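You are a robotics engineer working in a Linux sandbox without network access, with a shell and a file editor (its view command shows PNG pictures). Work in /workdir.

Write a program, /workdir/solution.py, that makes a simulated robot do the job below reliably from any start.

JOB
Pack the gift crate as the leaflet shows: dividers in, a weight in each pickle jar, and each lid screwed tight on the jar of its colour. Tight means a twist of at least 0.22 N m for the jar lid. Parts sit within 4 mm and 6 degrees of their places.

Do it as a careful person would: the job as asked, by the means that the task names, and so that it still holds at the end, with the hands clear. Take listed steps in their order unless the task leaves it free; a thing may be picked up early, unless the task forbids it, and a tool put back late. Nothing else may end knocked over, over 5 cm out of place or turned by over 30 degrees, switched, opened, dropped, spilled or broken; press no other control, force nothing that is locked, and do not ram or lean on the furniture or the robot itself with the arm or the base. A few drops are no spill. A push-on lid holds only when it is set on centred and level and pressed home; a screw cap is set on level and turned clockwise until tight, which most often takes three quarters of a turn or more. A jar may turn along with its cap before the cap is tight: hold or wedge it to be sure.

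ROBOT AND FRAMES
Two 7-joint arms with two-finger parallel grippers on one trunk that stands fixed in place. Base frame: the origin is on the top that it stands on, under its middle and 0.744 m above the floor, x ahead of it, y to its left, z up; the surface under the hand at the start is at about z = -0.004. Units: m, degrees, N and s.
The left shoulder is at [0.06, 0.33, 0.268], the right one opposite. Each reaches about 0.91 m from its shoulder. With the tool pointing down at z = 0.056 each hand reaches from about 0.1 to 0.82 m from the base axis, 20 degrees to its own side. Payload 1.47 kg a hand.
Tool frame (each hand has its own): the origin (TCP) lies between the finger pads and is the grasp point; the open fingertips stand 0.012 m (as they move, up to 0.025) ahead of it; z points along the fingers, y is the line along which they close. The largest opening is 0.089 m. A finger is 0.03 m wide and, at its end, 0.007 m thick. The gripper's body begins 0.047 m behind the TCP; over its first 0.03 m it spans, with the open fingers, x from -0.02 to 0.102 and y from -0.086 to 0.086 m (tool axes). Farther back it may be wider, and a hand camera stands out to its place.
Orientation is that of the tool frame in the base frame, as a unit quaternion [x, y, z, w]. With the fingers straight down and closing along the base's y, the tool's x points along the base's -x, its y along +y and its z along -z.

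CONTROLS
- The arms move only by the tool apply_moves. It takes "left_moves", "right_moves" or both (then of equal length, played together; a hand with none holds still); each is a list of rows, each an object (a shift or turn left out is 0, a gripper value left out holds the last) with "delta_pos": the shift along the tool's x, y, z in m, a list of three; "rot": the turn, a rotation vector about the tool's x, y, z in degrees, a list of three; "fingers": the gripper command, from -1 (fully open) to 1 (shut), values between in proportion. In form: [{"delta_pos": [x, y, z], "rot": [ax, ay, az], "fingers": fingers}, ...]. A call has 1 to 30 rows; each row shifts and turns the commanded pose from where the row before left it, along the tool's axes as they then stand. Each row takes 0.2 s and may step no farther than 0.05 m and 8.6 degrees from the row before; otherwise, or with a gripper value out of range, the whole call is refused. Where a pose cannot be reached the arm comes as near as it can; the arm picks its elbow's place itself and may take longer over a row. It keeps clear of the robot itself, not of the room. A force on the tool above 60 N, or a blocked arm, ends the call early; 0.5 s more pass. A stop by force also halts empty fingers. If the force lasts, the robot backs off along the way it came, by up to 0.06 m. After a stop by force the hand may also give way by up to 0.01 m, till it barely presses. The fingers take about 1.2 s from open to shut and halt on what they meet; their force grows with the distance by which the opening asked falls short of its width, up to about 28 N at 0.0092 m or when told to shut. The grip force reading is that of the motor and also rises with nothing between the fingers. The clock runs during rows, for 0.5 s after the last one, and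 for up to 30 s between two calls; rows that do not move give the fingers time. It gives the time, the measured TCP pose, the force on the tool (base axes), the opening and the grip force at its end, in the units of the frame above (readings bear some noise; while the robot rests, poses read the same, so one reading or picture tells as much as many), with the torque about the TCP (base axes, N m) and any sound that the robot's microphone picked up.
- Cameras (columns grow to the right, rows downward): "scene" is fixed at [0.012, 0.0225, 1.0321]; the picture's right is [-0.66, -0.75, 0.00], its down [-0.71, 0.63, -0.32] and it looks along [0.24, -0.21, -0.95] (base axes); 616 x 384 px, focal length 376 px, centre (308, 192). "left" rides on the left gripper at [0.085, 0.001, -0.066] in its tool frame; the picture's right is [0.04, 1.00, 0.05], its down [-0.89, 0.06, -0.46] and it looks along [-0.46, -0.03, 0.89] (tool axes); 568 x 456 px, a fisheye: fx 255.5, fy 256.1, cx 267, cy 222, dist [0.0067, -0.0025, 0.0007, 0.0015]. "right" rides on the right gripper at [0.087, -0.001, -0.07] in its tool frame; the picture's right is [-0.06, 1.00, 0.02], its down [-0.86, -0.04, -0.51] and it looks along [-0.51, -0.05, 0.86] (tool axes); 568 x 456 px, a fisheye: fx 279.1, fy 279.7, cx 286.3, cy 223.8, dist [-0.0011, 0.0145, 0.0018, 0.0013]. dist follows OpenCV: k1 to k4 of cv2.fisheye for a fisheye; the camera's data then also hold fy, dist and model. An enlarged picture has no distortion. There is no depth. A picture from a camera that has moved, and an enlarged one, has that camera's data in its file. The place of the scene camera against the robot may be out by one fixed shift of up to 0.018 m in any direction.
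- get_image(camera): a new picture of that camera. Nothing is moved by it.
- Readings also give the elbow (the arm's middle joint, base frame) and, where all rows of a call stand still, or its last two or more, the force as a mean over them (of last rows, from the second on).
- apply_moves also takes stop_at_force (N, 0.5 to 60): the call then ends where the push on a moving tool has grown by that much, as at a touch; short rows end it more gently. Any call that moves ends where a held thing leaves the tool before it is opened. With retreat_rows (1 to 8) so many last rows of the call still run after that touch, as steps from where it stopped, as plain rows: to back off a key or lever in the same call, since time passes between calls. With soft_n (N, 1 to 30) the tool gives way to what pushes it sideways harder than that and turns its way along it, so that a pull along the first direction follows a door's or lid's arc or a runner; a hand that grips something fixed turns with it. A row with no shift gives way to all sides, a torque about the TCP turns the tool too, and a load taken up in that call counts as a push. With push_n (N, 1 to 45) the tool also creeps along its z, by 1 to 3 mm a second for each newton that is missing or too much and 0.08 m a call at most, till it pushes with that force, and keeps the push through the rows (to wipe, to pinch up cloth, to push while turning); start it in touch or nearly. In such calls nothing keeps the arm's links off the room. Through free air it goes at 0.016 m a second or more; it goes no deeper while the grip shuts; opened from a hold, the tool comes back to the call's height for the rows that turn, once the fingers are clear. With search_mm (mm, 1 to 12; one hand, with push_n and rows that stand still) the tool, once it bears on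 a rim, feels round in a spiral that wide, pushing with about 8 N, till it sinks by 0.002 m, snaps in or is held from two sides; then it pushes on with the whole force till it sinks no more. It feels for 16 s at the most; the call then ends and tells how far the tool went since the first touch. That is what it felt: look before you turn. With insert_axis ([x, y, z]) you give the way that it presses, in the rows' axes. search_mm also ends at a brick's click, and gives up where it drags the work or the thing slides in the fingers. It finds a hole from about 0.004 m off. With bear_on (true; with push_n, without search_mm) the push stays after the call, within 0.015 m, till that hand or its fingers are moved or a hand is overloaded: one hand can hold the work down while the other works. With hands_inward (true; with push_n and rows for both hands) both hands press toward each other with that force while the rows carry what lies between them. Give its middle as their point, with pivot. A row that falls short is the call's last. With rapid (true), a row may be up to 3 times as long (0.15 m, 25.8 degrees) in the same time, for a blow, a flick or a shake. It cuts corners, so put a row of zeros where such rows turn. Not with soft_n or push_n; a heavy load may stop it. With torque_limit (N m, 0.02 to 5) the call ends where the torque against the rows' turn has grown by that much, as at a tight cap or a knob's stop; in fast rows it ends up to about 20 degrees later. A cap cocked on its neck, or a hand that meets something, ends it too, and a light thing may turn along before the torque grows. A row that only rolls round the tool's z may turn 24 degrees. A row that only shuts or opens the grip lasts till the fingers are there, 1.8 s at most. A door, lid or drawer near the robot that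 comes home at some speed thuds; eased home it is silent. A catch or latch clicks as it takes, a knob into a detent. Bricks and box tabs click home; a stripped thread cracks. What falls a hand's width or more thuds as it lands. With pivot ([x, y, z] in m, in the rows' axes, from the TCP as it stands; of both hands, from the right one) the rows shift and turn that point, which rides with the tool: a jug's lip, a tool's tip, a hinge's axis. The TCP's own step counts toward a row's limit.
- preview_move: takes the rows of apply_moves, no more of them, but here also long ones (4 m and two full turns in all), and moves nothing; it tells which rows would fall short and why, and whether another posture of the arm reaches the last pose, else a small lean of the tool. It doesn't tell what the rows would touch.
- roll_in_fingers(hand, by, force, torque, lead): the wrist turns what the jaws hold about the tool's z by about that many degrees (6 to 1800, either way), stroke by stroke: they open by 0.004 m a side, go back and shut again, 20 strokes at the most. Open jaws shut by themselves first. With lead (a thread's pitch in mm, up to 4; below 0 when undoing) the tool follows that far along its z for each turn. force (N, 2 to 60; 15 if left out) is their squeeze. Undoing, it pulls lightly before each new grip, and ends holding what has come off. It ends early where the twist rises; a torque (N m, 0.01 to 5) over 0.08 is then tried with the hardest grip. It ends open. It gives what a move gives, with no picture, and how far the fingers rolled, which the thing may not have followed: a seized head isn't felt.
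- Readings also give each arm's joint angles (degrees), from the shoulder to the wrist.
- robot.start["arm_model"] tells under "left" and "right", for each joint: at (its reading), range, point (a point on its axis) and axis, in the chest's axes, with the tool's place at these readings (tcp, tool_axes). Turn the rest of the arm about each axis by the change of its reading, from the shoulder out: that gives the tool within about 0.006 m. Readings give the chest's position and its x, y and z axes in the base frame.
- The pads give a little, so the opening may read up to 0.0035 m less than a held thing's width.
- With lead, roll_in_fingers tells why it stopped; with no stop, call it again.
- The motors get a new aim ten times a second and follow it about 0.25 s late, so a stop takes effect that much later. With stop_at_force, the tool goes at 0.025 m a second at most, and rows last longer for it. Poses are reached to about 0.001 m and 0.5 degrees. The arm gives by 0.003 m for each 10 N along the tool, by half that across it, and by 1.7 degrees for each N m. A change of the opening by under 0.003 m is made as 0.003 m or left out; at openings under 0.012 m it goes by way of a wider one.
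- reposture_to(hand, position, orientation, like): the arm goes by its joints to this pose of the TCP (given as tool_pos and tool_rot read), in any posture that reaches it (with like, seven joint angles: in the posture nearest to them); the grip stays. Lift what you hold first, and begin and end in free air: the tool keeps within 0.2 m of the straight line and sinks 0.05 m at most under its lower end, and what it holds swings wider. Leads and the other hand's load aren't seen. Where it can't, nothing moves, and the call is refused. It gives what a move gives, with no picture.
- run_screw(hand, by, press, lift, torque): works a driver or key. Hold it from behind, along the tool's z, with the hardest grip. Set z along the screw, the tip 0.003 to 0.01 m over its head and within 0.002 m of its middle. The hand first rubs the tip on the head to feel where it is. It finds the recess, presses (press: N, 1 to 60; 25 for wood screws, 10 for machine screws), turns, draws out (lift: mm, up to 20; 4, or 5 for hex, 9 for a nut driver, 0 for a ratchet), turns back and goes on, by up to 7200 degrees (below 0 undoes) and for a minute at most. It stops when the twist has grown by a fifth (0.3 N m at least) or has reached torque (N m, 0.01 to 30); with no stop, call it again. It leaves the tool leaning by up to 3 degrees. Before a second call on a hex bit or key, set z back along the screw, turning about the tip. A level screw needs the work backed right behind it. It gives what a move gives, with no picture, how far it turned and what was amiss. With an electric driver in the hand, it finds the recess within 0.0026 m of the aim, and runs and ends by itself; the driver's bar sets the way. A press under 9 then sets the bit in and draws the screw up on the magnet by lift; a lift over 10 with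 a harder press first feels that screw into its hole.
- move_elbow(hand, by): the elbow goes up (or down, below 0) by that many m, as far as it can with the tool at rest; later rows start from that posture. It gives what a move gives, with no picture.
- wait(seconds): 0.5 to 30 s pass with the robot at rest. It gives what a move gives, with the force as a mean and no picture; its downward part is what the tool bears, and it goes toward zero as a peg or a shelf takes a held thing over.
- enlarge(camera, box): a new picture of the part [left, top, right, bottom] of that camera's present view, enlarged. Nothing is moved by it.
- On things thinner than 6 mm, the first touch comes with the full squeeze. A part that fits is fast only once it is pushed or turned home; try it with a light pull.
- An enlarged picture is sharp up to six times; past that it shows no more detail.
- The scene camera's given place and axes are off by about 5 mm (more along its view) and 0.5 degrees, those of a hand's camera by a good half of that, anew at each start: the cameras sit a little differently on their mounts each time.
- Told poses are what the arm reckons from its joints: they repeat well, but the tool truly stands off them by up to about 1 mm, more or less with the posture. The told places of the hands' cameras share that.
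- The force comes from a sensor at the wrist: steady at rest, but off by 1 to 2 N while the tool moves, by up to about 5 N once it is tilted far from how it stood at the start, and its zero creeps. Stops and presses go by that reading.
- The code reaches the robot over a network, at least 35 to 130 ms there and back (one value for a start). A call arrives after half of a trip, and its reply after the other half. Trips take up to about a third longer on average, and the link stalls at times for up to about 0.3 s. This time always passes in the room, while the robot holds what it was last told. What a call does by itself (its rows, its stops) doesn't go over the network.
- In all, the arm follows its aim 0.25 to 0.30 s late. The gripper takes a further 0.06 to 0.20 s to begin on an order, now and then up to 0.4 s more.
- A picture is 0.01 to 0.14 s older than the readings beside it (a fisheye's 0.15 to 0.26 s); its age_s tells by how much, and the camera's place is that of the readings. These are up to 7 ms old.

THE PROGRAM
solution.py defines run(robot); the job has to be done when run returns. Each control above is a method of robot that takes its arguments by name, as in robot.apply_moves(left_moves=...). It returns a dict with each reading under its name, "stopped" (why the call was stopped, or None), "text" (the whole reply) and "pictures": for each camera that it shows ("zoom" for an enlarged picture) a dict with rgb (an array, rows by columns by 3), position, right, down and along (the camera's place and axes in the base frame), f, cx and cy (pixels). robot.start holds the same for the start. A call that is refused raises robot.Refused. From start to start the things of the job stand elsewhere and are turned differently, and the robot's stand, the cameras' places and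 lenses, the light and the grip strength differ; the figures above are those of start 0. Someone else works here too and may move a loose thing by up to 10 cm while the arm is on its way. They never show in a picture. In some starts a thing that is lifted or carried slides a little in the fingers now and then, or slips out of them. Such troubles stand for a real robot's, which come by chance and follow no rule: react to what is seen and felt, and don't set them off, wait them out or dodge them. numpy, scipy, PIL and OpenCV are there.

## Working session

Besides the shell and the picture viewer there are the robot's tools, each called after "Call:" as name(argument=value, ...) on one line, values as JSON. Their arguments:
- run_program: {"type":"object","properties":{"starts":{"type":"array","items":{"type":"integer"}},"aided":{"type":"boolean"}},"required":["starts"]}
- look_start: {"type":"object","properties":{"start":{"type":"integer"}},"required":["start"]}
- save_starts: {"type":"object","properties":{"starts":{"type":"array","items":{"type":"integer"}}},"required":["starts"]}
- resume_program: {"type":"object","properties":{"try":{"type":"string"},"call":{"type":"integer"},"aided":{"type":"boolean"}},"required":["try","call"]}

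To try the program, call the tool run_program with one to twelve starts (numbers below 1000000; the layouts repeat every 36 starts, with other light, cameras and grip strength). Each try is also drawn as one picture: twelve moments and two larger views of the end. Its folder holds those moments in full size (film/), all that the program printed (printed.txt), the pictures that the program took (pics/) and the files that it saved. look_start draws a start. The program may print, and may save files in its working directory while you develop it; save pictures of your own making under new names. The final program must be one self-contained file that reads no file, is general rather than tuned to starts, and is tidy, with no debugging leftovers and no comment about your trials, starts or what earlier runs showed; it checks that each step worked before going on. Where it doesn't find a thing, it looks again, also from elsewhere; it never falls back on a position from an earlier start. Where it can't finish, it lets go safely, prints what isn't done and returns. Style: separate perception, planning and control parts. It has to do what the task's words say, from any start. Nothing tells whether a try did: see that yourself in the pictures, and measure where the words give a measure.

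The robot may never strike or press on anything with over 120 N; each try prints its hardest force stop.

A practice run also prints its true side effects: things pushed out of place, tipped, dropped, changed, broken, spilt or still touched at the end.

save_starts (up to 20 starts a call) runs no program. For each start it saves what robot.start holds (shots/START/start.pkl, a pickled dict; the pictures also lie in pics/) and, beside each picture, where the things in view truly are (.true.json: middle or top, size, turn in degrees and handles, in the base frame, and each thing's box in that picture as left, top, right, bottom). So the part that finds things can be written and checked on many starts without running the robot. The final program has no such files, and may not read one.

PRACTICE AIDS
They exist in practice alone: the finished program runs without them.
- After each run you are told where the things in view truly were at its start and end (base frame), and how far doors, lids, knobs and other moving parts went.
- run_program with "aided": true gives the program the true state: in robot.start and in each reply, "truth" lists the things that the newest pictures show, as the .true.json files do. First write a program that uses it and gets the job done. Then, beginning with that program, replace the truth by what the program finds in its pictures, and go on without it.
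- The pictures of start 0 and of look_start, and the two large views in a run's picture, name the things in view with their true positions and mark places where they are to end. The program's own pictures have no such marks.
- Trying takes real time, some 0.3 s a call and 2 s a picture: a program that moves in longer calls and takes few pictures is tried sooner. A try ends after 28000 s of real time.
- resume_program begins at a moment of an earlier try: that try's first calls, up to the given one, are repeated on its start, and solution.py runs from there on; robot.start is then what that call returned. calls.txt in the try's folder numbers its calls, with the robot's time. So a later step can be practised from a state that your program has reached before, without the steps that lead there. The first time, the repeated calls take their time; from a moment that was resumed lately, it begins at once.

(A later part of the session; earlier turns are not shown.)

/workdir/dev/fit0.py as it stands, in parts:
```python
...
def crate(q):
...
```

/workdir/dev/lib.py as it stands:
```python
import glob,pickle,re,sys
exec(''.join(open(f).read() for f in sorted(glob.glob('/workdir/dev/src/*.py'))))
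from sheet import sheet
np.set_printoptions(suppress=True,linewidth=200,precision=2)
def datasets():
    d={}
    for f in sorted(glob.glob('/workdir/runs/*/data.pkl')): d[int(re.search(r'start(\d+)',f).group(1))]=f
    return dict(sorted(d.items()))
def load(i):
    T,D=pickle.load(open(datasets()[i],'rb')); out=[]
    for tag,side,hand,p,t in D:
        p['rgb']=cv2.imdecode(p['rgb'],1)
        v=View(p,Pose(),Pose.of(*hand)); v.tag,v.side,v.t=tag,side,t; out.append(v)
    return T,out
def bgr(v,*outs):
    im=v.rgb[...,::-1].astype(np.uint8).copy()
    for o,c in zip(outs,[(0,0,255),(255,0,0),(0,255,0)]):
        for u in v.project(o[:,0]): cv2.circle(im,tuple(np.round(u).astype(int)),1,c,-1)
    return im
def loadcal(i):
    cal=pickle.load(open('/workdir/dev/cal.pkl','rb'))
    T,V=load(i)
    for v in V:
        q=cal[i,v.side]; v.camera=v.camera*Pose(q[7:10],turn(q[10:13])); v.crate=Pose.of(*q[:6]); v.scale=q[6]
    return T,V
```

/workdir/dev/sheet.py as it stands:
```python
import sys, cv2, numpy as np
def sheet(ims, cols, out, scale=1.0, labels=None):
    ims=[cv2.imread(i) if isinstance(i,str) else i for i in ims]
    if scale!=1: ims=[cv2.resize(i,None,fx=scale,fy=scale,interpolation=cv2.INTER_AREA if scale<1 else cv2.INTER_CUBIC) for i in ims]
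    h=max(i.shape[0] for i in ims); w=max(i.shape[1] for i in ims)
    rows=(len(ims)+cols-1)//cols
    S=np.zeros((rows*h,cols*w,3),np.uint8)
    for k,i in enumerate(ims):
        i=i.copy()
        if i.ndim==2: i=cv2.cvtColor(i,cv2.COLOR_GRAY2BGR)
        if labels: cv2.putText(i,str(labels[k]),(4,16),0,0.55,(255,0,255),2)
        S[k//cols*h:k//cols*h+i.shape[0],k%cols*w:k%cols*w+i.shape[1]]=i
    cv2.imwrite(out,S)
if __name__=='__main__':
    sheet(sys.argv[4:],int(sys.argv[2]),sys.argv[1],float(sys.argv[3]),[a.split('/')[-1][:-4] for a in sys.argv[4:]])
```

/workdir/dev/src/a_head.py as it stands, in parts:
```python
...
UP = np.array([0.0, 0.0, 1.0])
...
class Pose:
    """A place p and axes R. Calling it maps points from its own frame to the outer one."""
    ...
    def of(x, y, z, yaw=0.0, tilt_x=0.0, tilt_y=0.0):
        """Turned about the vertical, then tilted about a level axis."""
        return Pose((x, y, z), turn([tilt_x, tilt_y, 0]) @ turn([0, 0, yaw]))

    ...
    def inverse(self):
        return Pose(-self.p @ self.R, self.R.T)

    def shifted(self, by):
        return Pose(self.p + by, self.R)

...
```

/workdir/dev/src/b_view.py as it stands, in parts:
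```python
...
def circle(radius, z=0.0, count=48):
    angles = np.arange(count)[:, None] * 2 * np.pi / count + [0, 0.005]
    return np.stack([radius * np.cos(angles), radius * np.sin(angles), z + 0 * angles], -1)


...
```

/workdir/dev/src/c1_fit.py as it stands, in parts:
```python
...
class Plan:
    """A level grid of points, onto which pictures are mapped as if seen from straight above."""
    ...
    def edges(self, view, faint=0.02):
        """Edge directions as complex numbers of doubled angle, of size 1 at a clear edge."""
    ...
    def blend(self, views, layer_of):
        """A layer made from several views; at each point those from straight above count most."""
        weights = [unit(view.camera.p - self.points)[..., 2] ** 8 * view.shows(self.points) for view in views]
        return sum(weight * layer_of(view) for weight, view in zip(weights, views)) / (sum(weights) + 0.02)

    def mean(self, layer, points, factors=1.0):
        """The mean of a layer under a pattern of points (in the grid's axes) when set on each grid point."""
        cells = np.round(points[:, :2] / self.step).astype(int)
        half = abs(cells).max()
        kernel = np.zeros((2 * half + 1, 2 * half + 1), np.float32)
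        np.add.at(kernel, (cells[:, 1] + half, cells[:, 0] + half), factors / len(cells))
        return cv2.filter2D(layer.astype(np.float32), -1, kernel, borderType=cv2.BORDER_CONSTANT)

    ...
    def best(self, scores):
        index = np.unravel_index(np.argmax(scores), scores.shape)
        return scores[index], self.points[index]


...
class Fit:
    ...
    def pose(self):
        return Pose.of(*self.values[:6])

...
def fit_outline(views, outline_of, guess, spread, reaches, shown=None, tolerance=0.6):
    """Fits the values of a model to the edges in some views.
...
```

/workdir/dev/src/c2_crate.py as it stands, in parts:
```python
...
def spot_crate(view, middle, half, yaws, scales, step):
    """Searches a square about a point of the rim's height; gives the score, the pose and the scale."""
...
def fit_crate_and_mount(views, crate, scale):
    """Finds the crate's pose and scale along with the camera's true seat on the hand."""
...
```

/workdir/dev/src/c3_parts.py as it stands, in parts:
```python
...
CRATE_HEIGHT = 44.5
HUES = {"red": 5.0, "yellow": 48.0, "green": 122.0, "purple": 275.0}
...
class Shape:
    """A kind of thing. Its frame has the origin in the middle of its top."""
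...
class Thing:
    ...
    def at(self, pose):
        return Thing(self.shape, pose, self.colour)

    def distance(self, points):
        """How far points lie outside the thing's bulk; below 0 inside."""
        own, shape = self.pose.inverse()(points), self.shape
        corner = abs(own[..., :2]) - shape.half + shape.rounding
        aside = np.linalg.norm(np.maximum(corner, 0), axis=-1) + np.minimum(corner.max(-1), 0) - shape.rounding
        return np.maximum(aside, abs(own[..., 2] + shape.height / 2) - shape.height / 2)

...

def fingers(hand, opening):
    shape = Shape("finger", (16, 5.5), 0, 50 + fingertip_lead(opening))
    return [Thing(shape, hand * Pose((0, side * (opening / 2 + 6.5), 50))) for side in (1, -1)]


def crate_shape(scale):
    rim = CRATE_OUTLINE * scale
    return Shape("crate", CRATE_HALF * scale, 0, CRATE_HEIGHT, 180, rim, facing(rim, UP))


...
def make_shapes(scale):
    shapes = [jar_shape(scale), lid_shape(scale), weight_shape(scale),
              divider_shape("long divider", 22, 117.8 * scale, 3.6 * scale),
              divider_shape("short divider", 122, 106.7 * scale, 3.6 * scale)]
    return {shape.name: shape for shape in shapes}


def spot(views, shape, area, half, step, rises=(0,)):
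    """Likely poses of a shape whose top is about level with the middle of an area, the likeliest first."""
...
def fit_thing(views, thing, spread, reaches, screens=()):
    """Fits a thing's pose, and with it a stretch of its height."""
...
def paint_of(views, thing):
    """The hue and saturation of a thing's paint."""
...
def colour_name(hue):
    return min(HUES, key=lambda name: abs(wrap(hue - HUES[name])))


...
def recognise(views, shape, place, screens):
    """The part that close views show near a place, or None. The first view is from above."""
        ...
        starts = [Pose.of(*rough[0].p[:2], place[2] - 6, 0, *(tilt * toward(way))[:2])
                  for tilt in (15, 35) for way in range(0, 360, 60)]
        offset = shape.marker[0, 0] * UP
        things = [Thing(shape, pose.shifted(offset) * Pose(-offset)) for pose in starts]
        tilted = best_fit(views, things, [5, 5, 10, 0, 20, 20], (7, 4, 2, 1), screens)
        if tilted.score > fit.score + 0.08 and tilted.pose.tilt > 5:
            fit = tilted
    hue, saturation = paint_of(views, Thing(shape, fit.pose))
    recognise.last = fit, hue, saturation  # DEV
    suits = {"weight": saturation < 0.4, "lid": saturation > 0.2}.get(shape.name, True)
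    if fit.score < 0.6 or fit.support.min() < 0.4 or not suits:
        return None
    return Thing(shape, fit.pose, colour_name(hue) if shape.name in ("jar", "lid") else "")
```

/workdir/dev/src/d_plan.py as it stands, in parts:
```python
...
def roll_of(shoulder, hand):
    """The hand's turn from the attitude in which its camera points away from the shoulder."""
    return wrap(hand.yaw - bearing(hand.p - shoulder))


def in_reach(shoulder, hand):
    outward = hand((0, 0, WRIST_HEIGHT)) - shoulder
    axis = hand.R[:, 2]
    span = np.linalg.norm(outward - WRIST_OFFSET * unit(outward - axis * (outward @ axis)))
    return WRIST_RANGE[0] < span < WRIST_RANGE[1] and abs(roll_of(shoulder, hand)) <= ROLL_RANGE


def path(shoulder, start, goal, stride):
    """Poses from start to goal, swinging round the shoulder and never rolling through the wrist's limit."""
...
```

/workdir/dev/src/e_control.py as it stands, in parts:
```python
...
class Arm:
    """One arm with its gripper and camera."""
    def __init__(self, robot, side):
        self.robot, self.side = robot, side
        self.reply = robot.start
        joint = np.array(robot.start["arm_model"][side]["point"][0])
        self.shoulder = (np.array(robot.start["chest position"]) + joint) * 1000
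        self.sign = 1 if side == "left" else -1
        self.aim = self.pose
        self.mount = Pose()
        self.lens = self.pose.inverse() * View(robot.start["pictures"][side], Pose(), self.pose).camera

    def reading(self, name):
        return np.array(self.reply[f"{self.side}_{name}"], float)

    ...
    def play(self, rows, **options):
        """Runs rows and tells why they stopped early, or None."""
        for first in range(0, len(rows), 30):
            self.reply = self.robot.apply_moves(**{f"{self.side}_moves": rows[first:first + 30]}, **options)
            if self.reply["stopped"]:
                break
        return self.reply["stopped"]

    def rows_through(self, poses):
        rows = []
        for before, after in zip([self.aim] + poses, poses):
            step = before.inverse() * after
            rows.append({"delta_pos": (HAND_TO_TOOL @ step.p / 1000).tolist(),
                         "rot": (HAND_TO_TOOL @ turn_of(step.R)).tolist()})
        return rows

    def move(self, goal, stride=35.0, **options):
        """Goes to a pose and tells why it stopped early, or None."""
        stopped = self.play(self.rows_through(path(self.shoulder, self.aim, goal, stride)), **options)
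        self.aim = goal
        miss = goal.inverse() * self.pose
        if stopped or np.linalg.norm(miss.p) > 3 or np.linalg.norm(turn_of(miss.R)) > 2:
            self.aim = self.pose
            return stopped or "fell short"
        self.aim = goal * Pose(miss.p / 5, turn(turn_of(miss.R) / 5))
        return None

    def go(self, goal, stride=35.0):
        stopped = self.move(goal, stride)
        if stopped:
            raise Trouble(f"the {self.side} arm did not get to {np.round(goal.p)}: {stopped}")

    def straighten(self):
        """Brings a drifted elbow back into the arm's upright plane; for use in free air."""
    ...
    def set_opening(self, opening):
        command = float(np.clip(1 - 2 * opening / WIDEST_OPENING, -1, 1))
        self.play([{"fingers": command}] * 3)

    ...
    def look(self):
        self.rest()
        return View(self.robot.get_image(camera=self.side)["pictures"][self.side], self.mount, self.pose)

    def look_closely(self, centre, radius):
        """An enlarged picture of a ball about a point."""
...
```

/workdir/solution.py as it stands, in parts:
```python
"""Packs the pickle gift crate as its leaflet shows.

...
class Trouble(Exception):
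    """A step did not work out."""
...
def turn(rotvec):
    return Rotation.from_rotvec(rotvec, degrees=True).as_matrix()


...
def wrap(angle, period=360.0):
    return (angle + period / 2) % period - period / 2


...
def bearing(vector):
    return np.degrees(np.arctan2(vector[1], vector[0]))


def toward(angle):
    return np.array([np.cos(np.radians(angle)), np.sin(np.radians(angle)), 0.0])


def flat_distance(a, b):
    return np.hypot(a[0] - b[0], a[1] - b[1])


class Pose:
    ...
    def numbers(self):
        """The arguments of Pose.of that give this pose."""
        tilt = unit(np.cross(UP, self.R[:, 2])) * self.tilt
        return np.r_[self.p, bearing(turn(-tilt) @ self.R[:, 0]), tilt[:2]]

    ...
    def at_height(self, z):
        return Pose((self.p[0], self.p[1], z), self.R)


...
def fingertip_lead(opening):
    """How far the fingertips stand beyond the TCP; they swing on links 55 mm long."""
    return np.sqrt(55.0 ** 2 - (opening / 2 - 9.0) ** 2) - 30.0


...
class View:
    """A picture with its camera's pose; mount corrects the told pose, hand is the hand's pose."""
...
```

```bash
cd /workdir/dev
cat > src/c4_leaflet.py <<'E'
# ======================================================================== perception: leaflet and board

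CELLS = [(1, 1), (1, -1), (-1, 1), (-1, -1)]   # signs along the crate's x (away from the robot) and y (left)
PLAN_PITCH = 30.5                              # between the discs of the plan "from above"
BADGES = [(78, 213), (-238, 123), (-134, 123), (-30, 123)]   # of steps 4 to 7: right of and above the plan


def leaflet_plane(crate):
    """The slope on which the leaflet leans behind the crate; x runs to the reader's right, y up."""
    return crate * Pose.of(290, 40, 80, 0, 0, -52) * Pose.of(0, 0, 0, -90)


def read_plan(view, plane):
    """Finds the plan's four discs. Gives how clear the faintest is, the plan's pose and each cell's colour."""
    sheet = Plan(plane, 330, 220, 1.5)
    disc = np.concatenate([circle(radius, count=4 * radius)[:, 0] for radius in (3, 6, 9)])
    covers = {}
    for name, hue in HUES.items():
        tint = sheet.tint(view, hue)
        for far, left in CELLS:
            covers[name, (far, left)] = sheet.mean(tint, disc + np.array([-left, far, 0]) * PLAN_PITCH / 2)
    readings = []
    for names in itertools.permutations(HUES):
        shares = np.array([covers[pair] for pair in zip(names, CELLS)])
        score, place = sheet.best(np.maximum(shares, 0).prod(0) ** 0.25)
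        readings.append((score, Pose(place, plane.R), dict(zip(names, CELLS))))
    readings.sort(key=lambda reading: -reading[0])
    read_plan.all = readings  # DEV
    return readings[0]


def read_order(view, plan):
    """Reads the badges of the four jar steps. Gives how clear they are and their colours in order."""
    dot = np.concatenate([circle(radius, count=8)[:, 0] for radius in (1.5, 3)])
    windows = [Plan(plan * Pose((*badge, 0)), 17, 17, 0.7) for badge in BADGES]
    shares = np.array([[window.mean(window.tint(view, hue), dot).max() for hue in HUES.values()] for window in windows])
    steps, colours = linear_sum_assignment(shares, maximize=True)
    read_order.all = shares  # DEV
    return shares[steps, colours].min(), [list(HUES)[colour] for colour in colours]


def find_board(views, crate):
    """The wooden board on which the crate stands square."""
    plan = Plan(crate.shifted(-UP * CRATE_HEIGHT), 300, 520, 2.0)
    wood = plan.blend(views, lambda view: plan.tint(view, 42))
    rows, columns = np.array(wood.shape) // 2
    ends = []
    for profile, middle in ((np.median(wood[rows - 110:rows + 110], 0), columns),
                            (np.median(wood[:, columns - 55:columns + 55], 1), rows)):
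        bare = np.r_[True, profile[1:-1] < 0.3 * np.median(profile[middle - 55:middle + 55]), True]
        ends.append((-np.argmax(bare[middle::-1]) * plan.step, np.argmax(bare[middle:]) * plan.step))
    return Thing(Shape("board", np.ptp(ends, 1) / 2, 0, 12), plan.frame * Pose((*np.mean(ends, 1), 0)))


E
cat > t13.py <<'E'
from lib import *
for i in datasets():
    T,V=loadcal(i)
    S=[v for v in V if v.tag=='survey']; b=find_board(S,S[0].crate); t=[t for t in T if 'board' in t['name']][0]
    print(i,np.round(np.r_[b.pose.p[:2]-np.array(t['centre'][:2])*1e3,b.shape.half[::-1]*2-np.array(t['size'][:2])*1e3]),end=' ')
    for v in V:
        if v.tag in('leaf','leafw'):
            sc,P,c=read_plan(v,leaflet_plane(v.crate)); s2,o=read_order(v,P)
            print('| %.2f %.2f'%(sc,read_plan.all[1][0]),''.join(k[0] for k in c),np.round(leaflet_plane(v.crate).inverse()(P.p)[:2]),'%.2f %.2f'%(s2,np.sort(read_order.all.ravel())[-5]),[CELLS.index(c[k]) for k in o],end='')
    print()
E
python3 t13.py
```

```text
Traceback (most recent call last):
  File "/workdir/dev/t13.py", line 4, in <module>
    S=[v for v in V if v.tag=='survey']; b=find_board(S,S[0].crate); t=[t for t in T if 'board' in t['name']][0]
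                                                                       ~~~~~~~~~~~~~~~~~~~~~~~~~~~~~~~~~~~~~~^^^
IndexError: list index out of range
```

```bash
cd /workdir/dev && sed -i "s/t=\[t for t in T if 'board' in t\['name'\]\]\[0\]/t=([t for t in T if 'board' in t['name']]+[dict(centre=[0,0],size=[0,0])])[0]/" t13.py && python3 t13.py
```

```text
0 [ 346. -151.  754.  338.] | 0.52 0.17 yrpg [ 166. -122.] 0.07 0.07 [0, 3, 2, 1]| 0.55 0.21 yrpg [ 166. -120.] 0.28 0.07 [0, 3, 2, 1]
1 [347. -38. 728. 320.] | 0.61 0.22 gypr [ 161. -119.] 0.02 0.09 [3, 0, 2, 1]| 0.55 0.19 gypr [ 159. -118.] 0.02 0.14 [3, 0, 2, 1]
2 [-2. -1.  0.  7.] | 0.58 0.21 gpry [ 170. -123.] 0.11 0.11 [0, 3, 2, 1]| 0.55 0.20 gpry [ 170. -123.] 0.18 0.15 [0, 3, 2, 1]
6 [333.   9. 728. 318.] | 0.54 0.20 gpry [ 190. -117.] 0.29 0.11 [0, 3, 2, 1]| 0.52 0.19 gpry [ 190. -117.] 0.19 0.16 [0, 3, 2, 1]
7 [-3. -0.  3.  4.] | 0.56 0.22 gpry [ 170. -125.] 0.18 0.13 [0, 3, 2, 1]| 0.55 0.20 gpry [ 170. -123.] 0.13 0.10 [0, 3, 2, 1]
8 [-4. -0.  2.  9.] | 0.50 0.19 rgyp [ 173. -118.] 0.08 0.24 [0, 3, 2, 1]| 0.52 0.19 rgyp [ 173. -118.] 0.17 0.12 [0, 3, 2, 1]
18 [342. -21. 780. 346.] | 0.61 0.20 rypg [  48. -117.] 0.04 0.13 [0, 3, 2, 1]| 0.58 0.21 rypg [  48. -117.] 0.03 0.07 [0, 3, 2, 1]
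21 [-1.  1. -1.  4.] | 0.59 0.22 gypr [ 168. -120.] 0.00 0.06 [0, 3, 2, 1]| 0.59 0.21 gypr [ 168. -120.] 0.01 0.11 [0, 3, 2, 1]
25 [-4. -1.  1.  8.] | 0.52 0.19 rygp [ 168. -121.] 0.14 0.27 [0, 3, 2, 1]| 0.53 0.21 rygp [ 168. -121.] 0.17 0.29 [0, 3, 2, 1]
26 [-3.  1.  3.  4.] | 0.56 0.26 pryg [ 169. -123.] 0.24 0.08 [0, 3, 2, 1]| 0.58 0.25 pryg [ 169. -122.] 0.32 0.06 [0, 3, 2, 1]
29 [-0. -1. -3.  0.] | 0.51 0.18 gpyr [ 167. -125.] 0.26 0.05 [0, 3, 2, 1]| 0.52 0.18 gpyr [ 168. -123.] 0.17 0.12 [0, 3, 2, 1]
31 [-11.  -0.   2.  23.] | 0.49 0.19 rygp [ 165. -123.] 0.16 0.13 [0, 3, 2, 1]| 0.52 0.20 rygp [ 167. -123.] 0.13 0.24 [0, 3, 2, 1]
33 [-2. -1.  2.  5.] | 0.57 0.21 yrgp [ 153. -116.] 0.26 0.12 [0, 3, 2, 1]| 0.51 0.19 yrgp [ 154. -114.] 0.19 0.19 [0, 3, 2, 1]
34 [ 338. -155.  776.  342.] | 0.59 0.23 gypr [ 169. -120.] 0.31 0.06 [0, 3, 2, 1]| 0.63 0.26 gypr [ 169. -120.] 0.30 0.11 [0, 3, 2, 1]
```

```bash
cd /workdir/dev && python3 - <<'E'
s=open('src/c4_leaflet.py').read()
a=s.index('def read_order'); b=s.index('def find_board')
s=s[:a]+'''def read_order(views, badges):
    """Reads a view of each jar step's badge. Gives how clear the faintest is and their colours in order."""
    dot = np.concatenate([circle(radius, count=8)[:, 0] for radius in (1.5, 3)])
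    windows = [Plan(badge, 19, 19, 0.7) for badge in badges]
    shares = np.array([[window.mean(window.tint(view, hue), dot).max() for hue in HUES.values()]
                       for view, window in zip(views, windows)])
    steps, colours = linear_sum_assignment(shares, maximize=True)
    return shares[steps, colours].min(), [list(HUES)[colour] for colour in colours]


'''+s[b:]
s=s.replace('''    readings.sort(key=lambda reading: -reading[0])
    read_plan.all = readings  # DEV
    return readings[0]''','''    return max(readings, key=lambda reading: reading[0])''').replace("Gives how clear the faintest is, the plan's pose and each cell's colour","Gives how clear they are, the plan's pose and each colour's cell")
open('src/c4_leaflet.py','w').write(s)
s=open('src/c3_parts.py').read()
s=s.replace('''    recognise.last = fit, hue, saturation  # DEV
    suits = {"weight": saturation < 0.4, "lid": saturation > 0.2}.get(shape.name, True)
''','''    log("recognise", shape.name, fit.values, fit.support, hue, saturation)  # DEV
    suits = saturation < 0.4 if shape.name == "weight" else saturation > 0.15
    if shape.hue:
        suits &= abs(wrap(hue - shape.hue)) < 45
''')
open('src/c3_parts.py','w').write(s)
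s=open('src/e_control.py').read()
s=s.replace('self.mount, self.pose)','self.mount, self.pose, self.opening)')
s=s.replace('''        self.mount = Pose()
''','''        self.mount = Pose()
        self.held = None   # the thing in the fingers, with its pose in the hand's frame
''')
s=s.replace('''        stopped = self.play(self.rows_through(path(self.shoulder, self.aim, goal, stride)), **options)
        self.aim = goal
''','''        return self.follow(path(self.shoulder, self.aim, goal, stride), **options)

    def follow(self, poses, **options):
        stopped = self.play(self.rows_through(poses), **options)
        goal = poses[-1]
''')
open('src/e_control.py','w').write(s)
E
cat > src/d2_grasp.py <<'E'
def vantage(shoulder, lens, target, height, aside, yaw):
    """A hand's pose with the camera that high above a target and that far beside it, or as near as it gets."""
    outward = toward(bearing(target - shoulder))
    changes = itertools.product(range(-240, 241, 20), range(-180, 180, 15))
    for shift, roll in sorted(changes, key=lambda change: abs(change[0]) + abs(change[1]) / 8):
        hand = Pose.of(*(target + UP * height + shift * outward), yaw + roll) * Pose((aside, 0, 0) - lens.p)
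        x, y, _ = (hand.inverse()(target) - lens.p) / height
        if (-0.75 < x < 0.05 and abs(y) < 0.6 and flat_distance(hand.p, shoulder) > 215
                and in_reach(shoulder, hand)):
            return hand
    return None


def hand_points(opening):
    """Points on the hand's outside: fingers, their ribs, the knuckles and the body with the camera."""
    def block(xs, ys, zs):
        return [(x, side * y, z) for x, y, z, side in itertools.product(xs, ys, zs, (1, -1))]

    pad, tip = opening / 2, -fingertip_lead(opening)
    return np.array(block(np.linspace(-16, 16, 5), (pad, pad + 6.5), (tip, tip + 10, tip + 25))
                    + block((-8, 0, 8), [pad + 10.5], (tip + 7, tip + 25))
                    + block((-20, 0, 20), (pad + 10, pad + 25), (17, 32))
                    + block(np.linspace(-35, 102, 7), np.linspace(0, max(pad + 42, 62), 4), (47, 100)))


def clearance(hand, points, obstacles):
    points = hand(points)
    return min(obstacle.distance(points).min() for obstacle in obstacles)


@dataclass
class Grip:
    """The ways in which a kind of part may be taken; the first of each list is liked best."""
    share: float     # of the footprint's width, at the place that is gripped
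    depths: tuple    # of the fingertips below its top
    room: float      # the depth at which a fingertip would meet its shoulder or the ground
    offsets: tuple   # of the fingers along its x
    leans: tuple     # of the hand against its axis


LEANS = (0, 10, -10, 20, -20, 30, -30)
GRIPS = {"long divider": Grip(1.0, (20, 14, 8), 40, (0, 15, -15, 30, -30), (0,)),
         "short divider": Grip(1.0, (20, 14, 8), 40, (26, -26, 33, -33), (0,)),
         "jar": Grip(0.81, (15,), 18, (0,), LEANS),
         "weight": Grip(0.445, (6,), 12, (0,), LEANS),
         "lid": Grip(1.0, (9,), 13, (0,), LEANS)}


@dataclass
class Grasp:
    cost: float
    hand: Pose
    width: float
    opening: float


def plan_grasp(shoulder, part, obstacles):
    """The best way for one arm to take a part, or None."""
    grip = GRIPS[part.shape.name]
    width = 2 * part.shape.half[1] * grip.share
    outlines = {margin: hand_points(width + 2 * margin) for margin in (6, 3.5)}
    grasps = []
    for yaw, lean, depth, offset in itertools.product(range(0, 360, 180 if part.shape.hue else 15),
                                                      grip.leans, grip.depths, grip.offsets):
        sunk = min(depth, grip.room - 16 * abs(np.sin(np.radians(lean))))
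        hand = (part.pose * Pose.of(offset, 0, -sunk, yaw) * Pose(R=turn([0, lean, 0]))
                * Pose(UP * fingertip_lead(width)))
        if not all(in_reach(shoulder, hand.shifted(UP * rise)) for rise in (0, 100)):
            continue
        liking = (abs(lean) + hand.tilt / 5 + abs(roll_of(shoulder, hand)) / 30 + (grip.depths[0] - depth) / 2
                  + abs(offset) / 10 + 5 * (offset * toward(yaw)[0] > 0))
        for margin, points in outlines.items():
            gap = clearance(hand, points, obstacles)
            if gap > 1:
                grasps.append(Grasp(liking - margin + 30 / min(gap, 10), hand, width, width + 2 * margin))
    return min(grasps, key=lambda grasp: grasp.cost, default=None)


def plan_turn(shoulder, held, opening, seat, obstacles):
    """Which of the equally good turns about a seat's axis suits the arm best, or None."""
    points, turns = hand_points(opening + 6), []
    for yaw in range(0, 360, held.shape.period or 15):
        hand = seat * Pose.of(0, 0, 0, yaw) * held.pose.inverse()
        if all(in_reach(shoulder, hand.shifted(UP * rise)) for rise in (0, 100)):
            gap = np.clip(clearance(hand, points, obstacles), 0.5, 8)
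            turns.append((abs(roll_of(shoulder, hand)) / 30 + 30 / gap, yaw))
    return min(turns)[1] if turns else None


E
mv src/d_plan.py src/d1_reach.py
cat > src/f_job.py <<'E'
# ======================================================================== the job

COUNTS = {"lid": 4, "weight": 4, "short divider": 1, "long divider": 1, "jar": 4}
LOOKOUTS = [(400, -100), (400, 150), (400, -400), (400, 400), (550, -250), (550, 250), (300, 0), (350, -650), (350, 650)]
CALIBRATION_VIEWS = [(-125, 0, 200), (-125, 25, 200), (-60, 0, 280), (0, 0, 190), (60, 0, 280), (125, 0, 200),
                     (125, 25, 200)]   # roll, lean and the camera's height


class Workplace:
    """Looks about with the hands' cameras and keeps track of what is where."""

    def __init__(self, robot):
        self.all_arms = [Arm(robot, "left"), Arm(robot, "right")]
        self.arms = self.all_arms   # those that reach the crate
        self.arm = None             # the one that is out; the other waits aside
        self.crate = self.board = self.scale = self.shapes = None
        self.fixtures, self.loose, self.packed = [], [], []

    @property
    def ground(self):
        return self.crate.pose.p[2] - CRATE_HEIGHT

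    def obstacles(self, but=None):
        return [thing for thing in [self.crate, *self.fixtures, *self.loose, *self.packed] if thing is not but]

    def park(self, arm):
        arm.move(arm.aim.at_height(max(arm.aim.p[2], 200)))
        arm.go(Pose.of(*(arm.shoulder + 380 * toward(50 * arm.sign))[:2], 280, 50 * arm.sign))
        arm.straighten()

    def use(self, arm):
        if self.arm not in (None, arm):
            self.park(self.arm)
        self.arm = arm
        return arm

    def travel(self, goal):
        """Moves the arm that is out, and what it holds, over everything that stands on the board."""
        arm = self.arm
        clear = (self.ground if self.crate else 20) + 140 + (arm.held.shape.height - 10 if arm.held else 0)
        if arm.aim.p[2] < clear - 2:
            arm.go(arm.aim.at_height(clear), 20)
        arm.go(goal.at_height(max(goal.p[2], clear)), 25 if arm.held else 35)
        if goal.p[2] < clear:
            arm.go(goal, 20)
        elif goal.p[2] > clear + 50 and not arm.held:
            arm.straighten()

    def watch(self, target, height, aside=0.0, yaw=None, arms=None):
        """Brings the nearest arm's camera over a point; tells whether one gets there."""
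        for arm in sorted(arms or self.arms, key=lambda arm: flat_distance(arm.shoulder, target) - 60 * (arm is self.arm)):
            hand = vantage(arm.shoulder, arm.lens, target, height, aside,
                           bearing(target - arm.shoulder) if yaw is None else yaw)
            if hand:
                self.use(arm)
                self.travel(hand)
                return True
        return False

    def find_crate(self):
        for x, y in LOOKOUTS:
            if not self.watch(np.array([x, y, 50.0]), 330, 30, 0):
                continue
            score, pose, scale = spot_crate(self.arm.look(), (x - 30, y, 50), 280, range(-88, 92, 4),
                                            np.arange(0.96, 1.22, 0.04), 2.5)
            log("crate wide", score, pose.numbers(), scale)  # DEV
            if score > 0.42 and self.watch(pose.p, 230, 30):
                score, pose, scale = spot_crate(self.arm.look_closely(pose.p, 115), pose.p, 125,
                                                pose.yaw + np.arange(-6, 7, 1.5), np.arange(0.94, 1.25, 0.015), 1.2)
                log("crate close", score, pose.numbers(), scale)  # DEV
                if score > 0.5:
                    return pose, scale
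        raise Trouble("the crate was not found")

    def calibrate(self, crate, scale):
        """Views the crate from all sides, to measure it and how each camera sits on its hand."""
        by_distance = sorted(self.all_arms, key=lambda arm: flat_distance(arm.shoulder, crate.p))
        self.arms = by_distance[:1] + [arm for arm in by_distance[1:] if flat_distance(arm.shoulder, crate.p) < 640]
        fits = []
        for arm in self.arms:
            self.use(arm)
            views = []
            for roll, lean, height in CALIBRATION_VIEWS:
                yaw = bearing(crate.p - arm.shoulder) + roll
                eye = crate.p + UP * height + toward(yaw) * (-10 if lean else 50)
                arm.move(Pose.of(*eye, yaw) * Pose(R=turn([0, -lean, 0])) * Pose(-arm.lens.p))
                views.append(arm.look_closely(crate.p, 100))
            fit, arm.mount = fit_crate_and_mount(views, crate, scale)
            log("calibrated", arm.side, fit.values, fit.support)  # DEV
            if fit.score < 0.7:
                raise Trouble("the views of the crate do not agree")
            fits.append(fit.values)
        values = np.mean(fits, 0)
        self.scale = values[6]
        self.shapes = make_shapes(self.scale)
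        self.crate = Thing(crate_shape(self.scale), Pose.of(*values[:4]))
        self.fixtures = [Thing(Shape("table", (2000, 2000), 0, 100), Pose(UP * (self.ground - 12)))]
        self.fixtures += [Thing(Shape("arm", (75, 75), 75, 350), Pose(arm.shoulder + UP * 70)) for arm in self.all_arms]

    def face_leaflet(self, along, height):
        """Leans the hand so that its camera sees the leaflet from a place beside the crate's middle."""
        eye = self.crate.pose((70, along, height))
        arm = self.use(min(self.arms, key=lambda arm: flat_distance(arm.shoulder, eye) - 150 * (arm is self.arm)))
        side = np.copysign(90, wrap(bearing(eye - arm.shoulder) - self.crate.pose.yaw))
        arm.move(Pose.of(*eye, self.crate.pose.yaw) * Pose.of(0, 0, 0, side, 0, -30) * Pose(-arm.lens.p))

    def read_leaflet(self):
        """The colours of the jars in the order of their steps, each with its cell."""
        for along, height in ((40, 340), (-60, 300), (140, 300), (40, 260)):
            self.face_leaflet(along, height)
            clearness, plan, cells = read_plan(self.arm.look(), leaflet_plane(self.crate.pose))
            log("plan", clearness, cells)  # DEV
            if clearness < 0.33:
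                continue
            self.face_leaflet(self.crate.pose.inverse()(plan.p)[1] + 80, height)
            badges = [plan * Pose((*badge, 0)) for badge in BADGES]
            clearness, order = read_order([self.arm.look_closely(badge.p, 40) for badge in badges], badges)
            log("order", clearness, [CELLS.index(cells[c]) for c in order])  # DEV
            if clearness > 0.08:
                self.fixtures.append(Thing(Shape("leaflet", (215, 155), 0, 30), plan * Pose((-125, 108, 3))))
                return {colour: cells[colour] for colour in order}
        raise Trouble("the leaflet could not be read")

    def survey(self, widen=0):
        """Looks the board over and notes where parts seem to be; widen shifts the views and admits weaker hints."""
        views = []
        stations = [(x + 35 * widen * np.sign(x), y * (1 + widen / 8)) for x, ys in
                    ((115, (0, 130, 260, 390, -130, -260, -390)), (-55, (80, 200, 330, -80, -200, -330))) for y in ys]
        first = self.arm.sign
        for x, y in sorted(stations, key=lambda s: (s[1] * first < 0, s[0] < 0, abs(s[1]) * np.sign(s[0]))):
            if self.watch(self.crate.pose((x, y, 0)), 290, 0, self.crate.pose.yaw):
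                views.append(self.arm.look())
        if not self.board:
            self.board = find_board(views, self.crate.pose)
            self.fixtures.append(self.board)
        self.loose = []
        for name, count in COUNTS.items():
            missing = count - sum(part.shape.name == name for part in self.packed)
            if not missing:
                continue
            shape, room = self.shapes[name], len(self.loose) + missing + 2 * widen
            area = self.crate.pose * Pose((20, 0, shape.height - CRATE_HEIGHT))
            rises = (0,) if shape.hue else (-12, -8, -4, 0, 4)
            for score, pose in spot(views, shape, area, (260 + 40 * widen, 480 + 50 * widen), 1.5, rises):
                others = [self.crate, *self.loose, *(thing for thing in self.fixtures if thing.shape.name in ("arm", "leaflet"))]
                if len(self.loose) < room and not any(overlap(Thing(shape, pose), other) for other in others):
                    self.loose.append(Thing(shape, pose))
                    log("hint", name, score, pose.numbers()[:4])  # DEV
                    if name == "lid":
                        above = min(views, key=lambda view: flat_distance(view.camera.p, pose.p))
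                        self.loose[-1].colour = colour_name(paint_of([above], self.loose[-1])[0])

    def inspect(self, hint):
        """Takes two close looks at where a part seems to be, and corrects the notes. Gives the part or None."""
        shape, views = hint.shape, []
        place = hint.pose.at_height(self.ground + shape.height).p
        self.loose.remove(hint)
        yaw = self.crate.pose.yaw + wrap(hint.pose.yaw + 90 - self.crate.pose.yaw, 180) if shape.hue else None
        height = max(215 - shape.height, 160)
        for aside in (0, 85):
            if not self.watch(place, height, aside, yaw, [self.arm] if views else None):
                return None
            views.append(self.arm.look_closely(place - UP * shape.height / 4, 1.1 * max(shape.half) + 25))
        screens = [self.crate, *self.packed]
        part = recognise(views, shape, place, screens)
        if not part or overlap(part, self.crate):
            return None
        self.loose = [other for other in self.loose if not overlap(part, other)] + [part]
        return part

    def find(self, name, colour=""):
        """A loose part, freshly measured."""
        for widen in (None, 0, 1, 2):
            if widen is not None:
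                self.survey(widen)
            hints = [hint for hint in self.loose if hint.shape.name == name and (hint.colour in ("", colour) or widen)]
            for hint in sorted(hints, key=lambda hint: (hint.colour != colour, flat_distance(hint.pose.p, self.arm.shoulder))):
                part = hint in self.loose and self.inspect(hint)
                if part and part.colour == colour:
                    return part
        raise Trouble(f"no {colour} {name} was found")


E
python3 - <<'E'
s=open('/workdir/dev/src/c3_parts.py').read()
s=s.replace('''def fingers(hand''','''def overlap(part, other):
    """Whether a part would stand where another thing is."""
    points = part.pose(np.outer(np.linspace(-0.4, 0.4, 9), (part.shape.half[0], 0, 0)))
    points[:, 2] = min(part.pose.p[2], other.pose.p[2] - 1) if other.shape.marker is None else other.pose.p[2] - 1
    return other.distance(points).min() < 0.3 * part.shape.half[1] + (12 if other.shape.name == "crate" and part.shape.hue else 0)


def fingers(hand''')
open('/workdir/dev/src/c3_parts.py','w').write(s)
E
cat > spy.py <<'E'


# ---------------------------------------------------------------- development only
import pickle, time, traceback
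np.set_printoptions(suppress=True, linewidth=250, precision=2)
_L = open('log.txt', 'w'); _S = {'n': 0, 't': 0, 'truth': [], 'pics': [], 'calls': []}
def _f(x):
    if isinstance(x, Pose): x = x.numbers()
    if isinstance(x, np.ndarray): return '[' + ' '.join('%.2f' % v if abs(v) < 10 else '%.1f' % v for v in x.ravel()) + ']'
    return '%.2f' % x if isinstance(x, (float, np.floating)) else str(x)
def log(*a):
    _L.write('%d t%.0f p%d ' % (_S['n'], _S['t'], len(_S['pics'])) + ' '.join(map(_f, a)) + '\n'); _L.flush()
def true(name, p):
    c = [t for t in _S['truth'] if t['name'].endswith(name)]
    if not c: return None
    t = min(c, key=lambda t: flat_distance(np.array(t['centre']) * 1e3, p))
    return 'TRUE %s %s top %.0f yaw %s tilt %s' % (t['name'].split()[0], np.array(t['centre'][:2]) * 1e3, t['foot_top_z'][1] * 1e3, t['yaw'], t['tilt'])
class Spy:
    def __init__(s, r): s.r = r; s.Refused = r.Refused; s.start = r.start
    def __getattr__(s, n):
        def f(**k):
            r = getattr(s.r, n)(**k); _S['n'] += 1; _S['t'] = r.get('t', _S['t'])
            if r.get('truth'): _S['truth'] = r['truth']
            if n in ('get_image', 'enlarge'):
                p = dict(list(r['pictures'].values())[0]); p['rgb'] = cv2.imencode('.jpg', np.asarray(p['rgb'])[..., ::-1], [1, 98])[1]; _S['pics'].append(p)
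            elif n != 'wait':
                side = 'left' if 'left_moves' in k or k.get('hand') == 'left' else 'right'
                o = {a: b for a, b in k.items() if not a.endswith('moves') and a not in ('position', 'orientation', 'like')}
                extra = [l for l in r['text'].split('\n') if l.strip() and not l.startswith(('left_', 'right_', 'chest', 't:'))]
                log('  >', side[0], n[:5], len(k.get(side + '_moves', [])), o or '', np.array(r[side + '_tool_pos']) * 1e3, 'F', np.array(r[side + '_wrist_force']), 'M', np.array(r[side + '_wrist_torque']), 'w', r[side + '_opening'] * 1e3, r['stopped'] or '', extra or '')
            return r
        return f
def _plain(x):
    if isinstance(x, View): return ('View', x.serial, x.camera.numbers() if False else (x.camera.p, x.camera.R), (x.hand.p, x.hand.R), x.opening)
    if isinstance(x, Pose): return ('Pose', x.p, x.R)
    if isinstance(x, Shape): return ('Shape', x.name, x.half, x.rounding, x.height)
    if isinstance(x, Thing): return ('Thing', _plain(x.shape), _plain(x.pose), x.colour)
    if isinstance(x, (list, tuple)): return [_plain(y) for y in x]
    return x
_vi = View.__init__
def _vinit(s, *a, **k): _vi(s, *a, **k); s.serial = len(_S['pics']) - 1
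View.__init__ = _vinit
def _record(name):
    g = globals().get(name)
    def f(*a):
        _S['calls'].append((name, _S['n'], _plain(a), _S['truth'])); return g(*a)
    if g: globals()[name] = f
for _n in ('recognise', 'find_board', 'read_plan', 'read_order', 'fit_held', 'refit', 'fit_crate_and_mount'): _record(_n)
_run = run
def run(robot):
    t = time.time()
    try: _run(Spy(robot))
    except Exception: print(traceback.format_exc()[-700:]); log(traceback.format_exc())
    finally:
        log('END real', time.time() - t, 'cpu', time.process_time()); pickle.dump(_S, open('rec.pkl', 'wb'))
E
cat > build.sh <<'E'
#!/bin/sh
# build.sh [extra files] -> dev build with spy ; build.sh final -> tidy build
cd /workdir/dev
if [ "$1" = final ]; then cat src/*.py | grep -v '# DEV' > ../solution.py; else cat src/*.py "$@" spy.py > ../solution.py; fi
python3 -m py_compile ../solution.py && wc -l ../solution.py
E
chmod +x build.sh
cat >> src/c3_parts.py <<'E'
def fit_held(view, held):
    """Measures how a part lies in the fingers; gives its pose in the hand's frame and how well it fits."""
    shown = {view: held.at(view.hand * held.pose).shown(held.shape.edges, view, ())}

    def outline_of(values, _):
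        return (view.hand * Pose.of(*values[:6]))(held.shape.edges[:, :2] * [1, 1, values[6]])

    spread = [3, 0.5, 3, {0: 0, 90: 3, 180: 0.5}[held.shape.period], 0.5, 4, 0.02]
    fit = fit_outline([view], outline_of, np.r_[held.pose.numbers(), 1], spread, (2.5, 1.2, 0.7), shown)
    return fit.pose, fit.score


def refit(view, thing, screens):
    """Measures anew a thing that stands level about where it is known to be."""
    fit = fit_thing([view], thing, [3, 3, 1, 2 * bool(thing.shape.period), 0, 0], (2.5, 1.2, 0.7), screens)
    return fit.pose, fit.score


E
cat > m1.py <<'E'
def run(robot):
    W = Workplace(robot)
    for a in W.all_arms: W.park(a)
    W.calibrate(*W.find_crate())
    _S['scale'] = W.scale
    cells = W.read_leaflet()
    W.survey()
    def inhand(arm, tag):
        h = arm.held; P = arm.pose * h.pose
        v = arm.look_closely(P((0, 0, -h.shape.height / 4)), 1.2 * max(h.shape.half) + 15)
        pose, sc = fit_held(v, h)
        log('inhand', tag, h, h.pose, '->', pose, sc, 'world', arm.pose * pose, true(h.shape.name, P.p))
        return pose
    def take(name, colour=''):
        part = W.find(name, colour); arm = W.arm
        log('found', part, part.pose, true(name, part.pose.p))
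        g = plan_grasp(arm.shoulder, part, W.obstacles(part))
        log('grasp', g.cost, g.hand, g.opening, part.pose.inverse() * g.hand)
        W.travel(g.hand.at_height(W.ground + 140)); arm.set_opening(g.opening)
        arm.move(g.hand.shifted(UP * 30), 15); arm.move(g.hand, 3, stop_at_force=6)
        arm.held = part.at(arm.pose.inverse() * part.pose); inhand(arm, 'open')
        arm.set_opening(0); W.loose.remove(part)
        arm.held.pose.p[1] = 0
        inhand(arm, 'shut'); arm.go(arm.aim.shifted(UP * 30), 5); inhand(arm, 'lifted')
        return arm
    def over(arm, seat, rise):
        yaw = plan_turn(arm.shoulder, arm.held, arm.opening, W.crate.pose * seat, W.obstacles())
        if arm.held.shape.name == 'lid':
            h = W.crate.pose * seat * arm.held.pose.inverse(); yaw = 135 - roll_of(arm.shoulder, h)
        seat = seat * Pose.of(0, 0, 0, yaw)
        W.travel((W.crate.pose * seat * arm.held.pose.inverse()).shifted(UP * (rise + 12)))
        arm.held.pose = inhand(arm, 'over')
        v = arm.look_closely(W.crate.pose.p, 95)
        pose, sc = refit(v, W.crate, W.packed + [arm.held.at(arm.pose * arm.held.pose)])
        log('crate', W.crate.pose, '->', pose, sc, true('gift crate', pose.p))
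        return pose * seat * arm.held.pose.inverse()
    def lower(arm, goal, rise, extra=8):
        arm.move(goal.shifted(UP * rise), 3, stop_at_force=5)
        log('entry miss', goal.shifted(UP * rise).inverse() * arm.pose)
        for z in np.r_[np.arange(rise - 15, -extra, -15), -extra]:
            st = arm.move(goal.shifted(UP * z), 1.2, stop_at_force=5)
            log('lower', z, goal.inverse() * arm.pose)
            if st: break
    def release(arm):
        P = arm.pose * arm.held.pose; part = arm.held.at(P)
        arm.set_opening(arm.opening + 8); arm.held = None
        arm.go(arm.aim.shifted(UP * 30), 5); W.packed.append(part)
        arm.go(arm.aim.at_height(max(arm.aim.p[2], W.ground + 150)), 20); arm.look_closely(W.crate.pose.p + UP * 20, 95)
        log('released', part, P, 'in crate', W.crate.pose.inverse() * P, true(part.shape.name, P.p))
    for name, yaw in (('long divider', 90), ('short divider', 0)):
        arm = take(name); goal = over(arm, Pose.of(0, 0, 8, yaw), 44); lower(arm, goal, 44); release(arm)
    pitch = 25.9 * W.scale
    for c, (i, j) in cells.items():
        arm = take('jar', c); goal = over(arm, Pose.of(i * pitch, j * pitch, 44), 55); lower(arm, goal, 55); release(arm)
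    rim = W.crate.pose.inverse()(W.packed[-1].pose.p)[2]
    for c, (i, j) in cells.items():
        arm = take('weight'); goal = over(arm, Pose.of(i * pitch, j * pitch, rim + 8), 20); lower(arm, goal, 20, 0); release(arm)
    for c, (i, j) in cells.items():
        arm = take('lid', c); goal = over(arm, Pose.of(i * pitch, j * pitch, rim + 4), 18); lower(arm, goal, 18)
        for stroke in range(3):
            axis = arm.pose * arm.held.pose; start = arm.pose; st = None
            for k in range(6):
                st = arm.play([{'rot': [0, 0, 5]}] * 9, push_n=5, torque_limit=0.35)
                log('screw', stroke, k, arm.pose, true('gift crate', axis.p))
                if st: break
            arm.aim = arm.pose
            if st: break
            w = arm.opening; arm.set_opening(w + 7); P = arm.pose
            arm.go(P.shifted(UP * 15), 5); Q = Pose.of(*P.p, bearing(P.p - arm.shoulder) + 135)
            arm.go(Q.shifted(UP * 15)); arm.move(Q, 2, stop_at_force=5); arm.set_opening(0)
        release(arm)
    W.park(W.arm)
E
./build.sh m1.py
```

```text
1184 ../solution.py
```

Call:
run_program(starts=[2], aided=true)

```text
start 2: the program ran to its end; ended at 298 s after 169 calls; force stops 0; side effects: none; picture: runs/010_start2/film.png
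truly, at the start (base frame, m): long divider middle [0.508, 0.028, 0.03], turned 79.0 degrees; short divider middle [0.454, 0.048, 0.03], turned -125.0 degrees; lime pickle jar middle [0.248, 0.201, 0.049], turned 56.0 degrees; pickle weight middle [0.342, 0.201, 0.017], turned 147.0 degrees; mango pickle jar middle [0.211, -0.108, 0.049], turned -163.0 degrees; pickle weight middle [0.271, -0.17, 0.017], turned 55.0 degrees; chilli pickle jar middle [0.321, -0.093, 0.049], turned 56.0 degrees; pickle weight middle [0.402, 0.43, 0.017], turned -109.0 degrees; garlic pickle jar middle [0.431, 0.21, 0.049], turned -25.0 degrees; pickle weight middle [0.216, -0.259, 0.017], turned 142.0 degrees; jar lid middle [0.475, 0.39, 0.014], turned 118.0 degrees; jar lid middle [0.522, 0.261, 0.014], turned -160.0 degrees; jar lid middle [0.379, -0.154, 0.014], turned 171.0 degrees; jar lid middle [0.278, -0.274, 0.014], turned -13.0 degrees; gift crate middle [0.341, 0.067, 0.029], turned -100.0 degrees; pickle crate board middle [0.351, 0.066, 0.008], turned -100.0 degrees
truly, at the end (base frame, m): long divider middle [0.341, 0.066, 0.036], turned 80.0 degrees; short divider middle [0.467, 0.04, 0.023], turned -138.0 degrees; lime pickle jar middle [0.248, 0.201, 0.049], turned 56.0 degrees; pickle weight middle [0.342, 0.201, 0.017], turned 147.0 degrees; mango pickle jar middle [0.211, -0.108, 0.049], turned -163.0 degrees; pickle weight middle [0.271, -0.17, 0.017], turned 55.0 degrees; chilli pickle jar middle [0.321, -0.093, 0.049], turned 56.0 degrees; pickle weight middle [0.402, 0.43, 0.017], turned -109.0 degrees; garlic pickle jar middle [0.431, 0.21, 0.049], turned -25.0 degrees; pickle weight middle [0.216, -0.259, 0.017], turned 142.0 degrees; jar lid middle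 [0.475, 0.39, 0.014], turned 118.0 degrees; jar lid middle [0.522, 0.261, 0.014], turned -160.0 degrees; jar lid middle [0.379, -0.154, 0.014], turned 171.0 degrees; jar lid middle [0.278, -0.274, 0.014], turned -13.0 degrees; pickle crate leaflet middle [0.623, 0.019, 0.128], turned -100.0 degrees; gift crate middle [0.341, 0.066, 0.029], turned -100.0 degrees
                            ~~~~^^^^^^^^^^^^^^^^^^^^^^^^^^^^^^^^
  File "solution.py", line 1088, in over
    W.travel((W.crate.pose * seat * arm.held.pose.inverse()).shifted(UP * (rise + 12)))
    ~~~~~~~~^^^^^^^^^^^^^^^^^^^^^^^^^^^^^^^^^^^^^^^^^^^^^^^^^^^^^^^^^^^^^^^^^^^^^^^^^^^
  File "solution.py", line 916, in travel
    arm.go(arm.aim.at_height(clear), 20)
    ~~~~~~^^^^^^^^^^^^^^^^^^^^^^^^^^^^^^
  File "solution.py", line 835, in go
    raise Trouble(f"the {self.side} arm did not get to {np.round(goal.p)}: {stopped}")
<run_path>.Trouble: the left arm did not get to [468.  70. 183.]: stopped in row 6 (left hand): the held thing left the tool; the commanded pose is now the measured one
```

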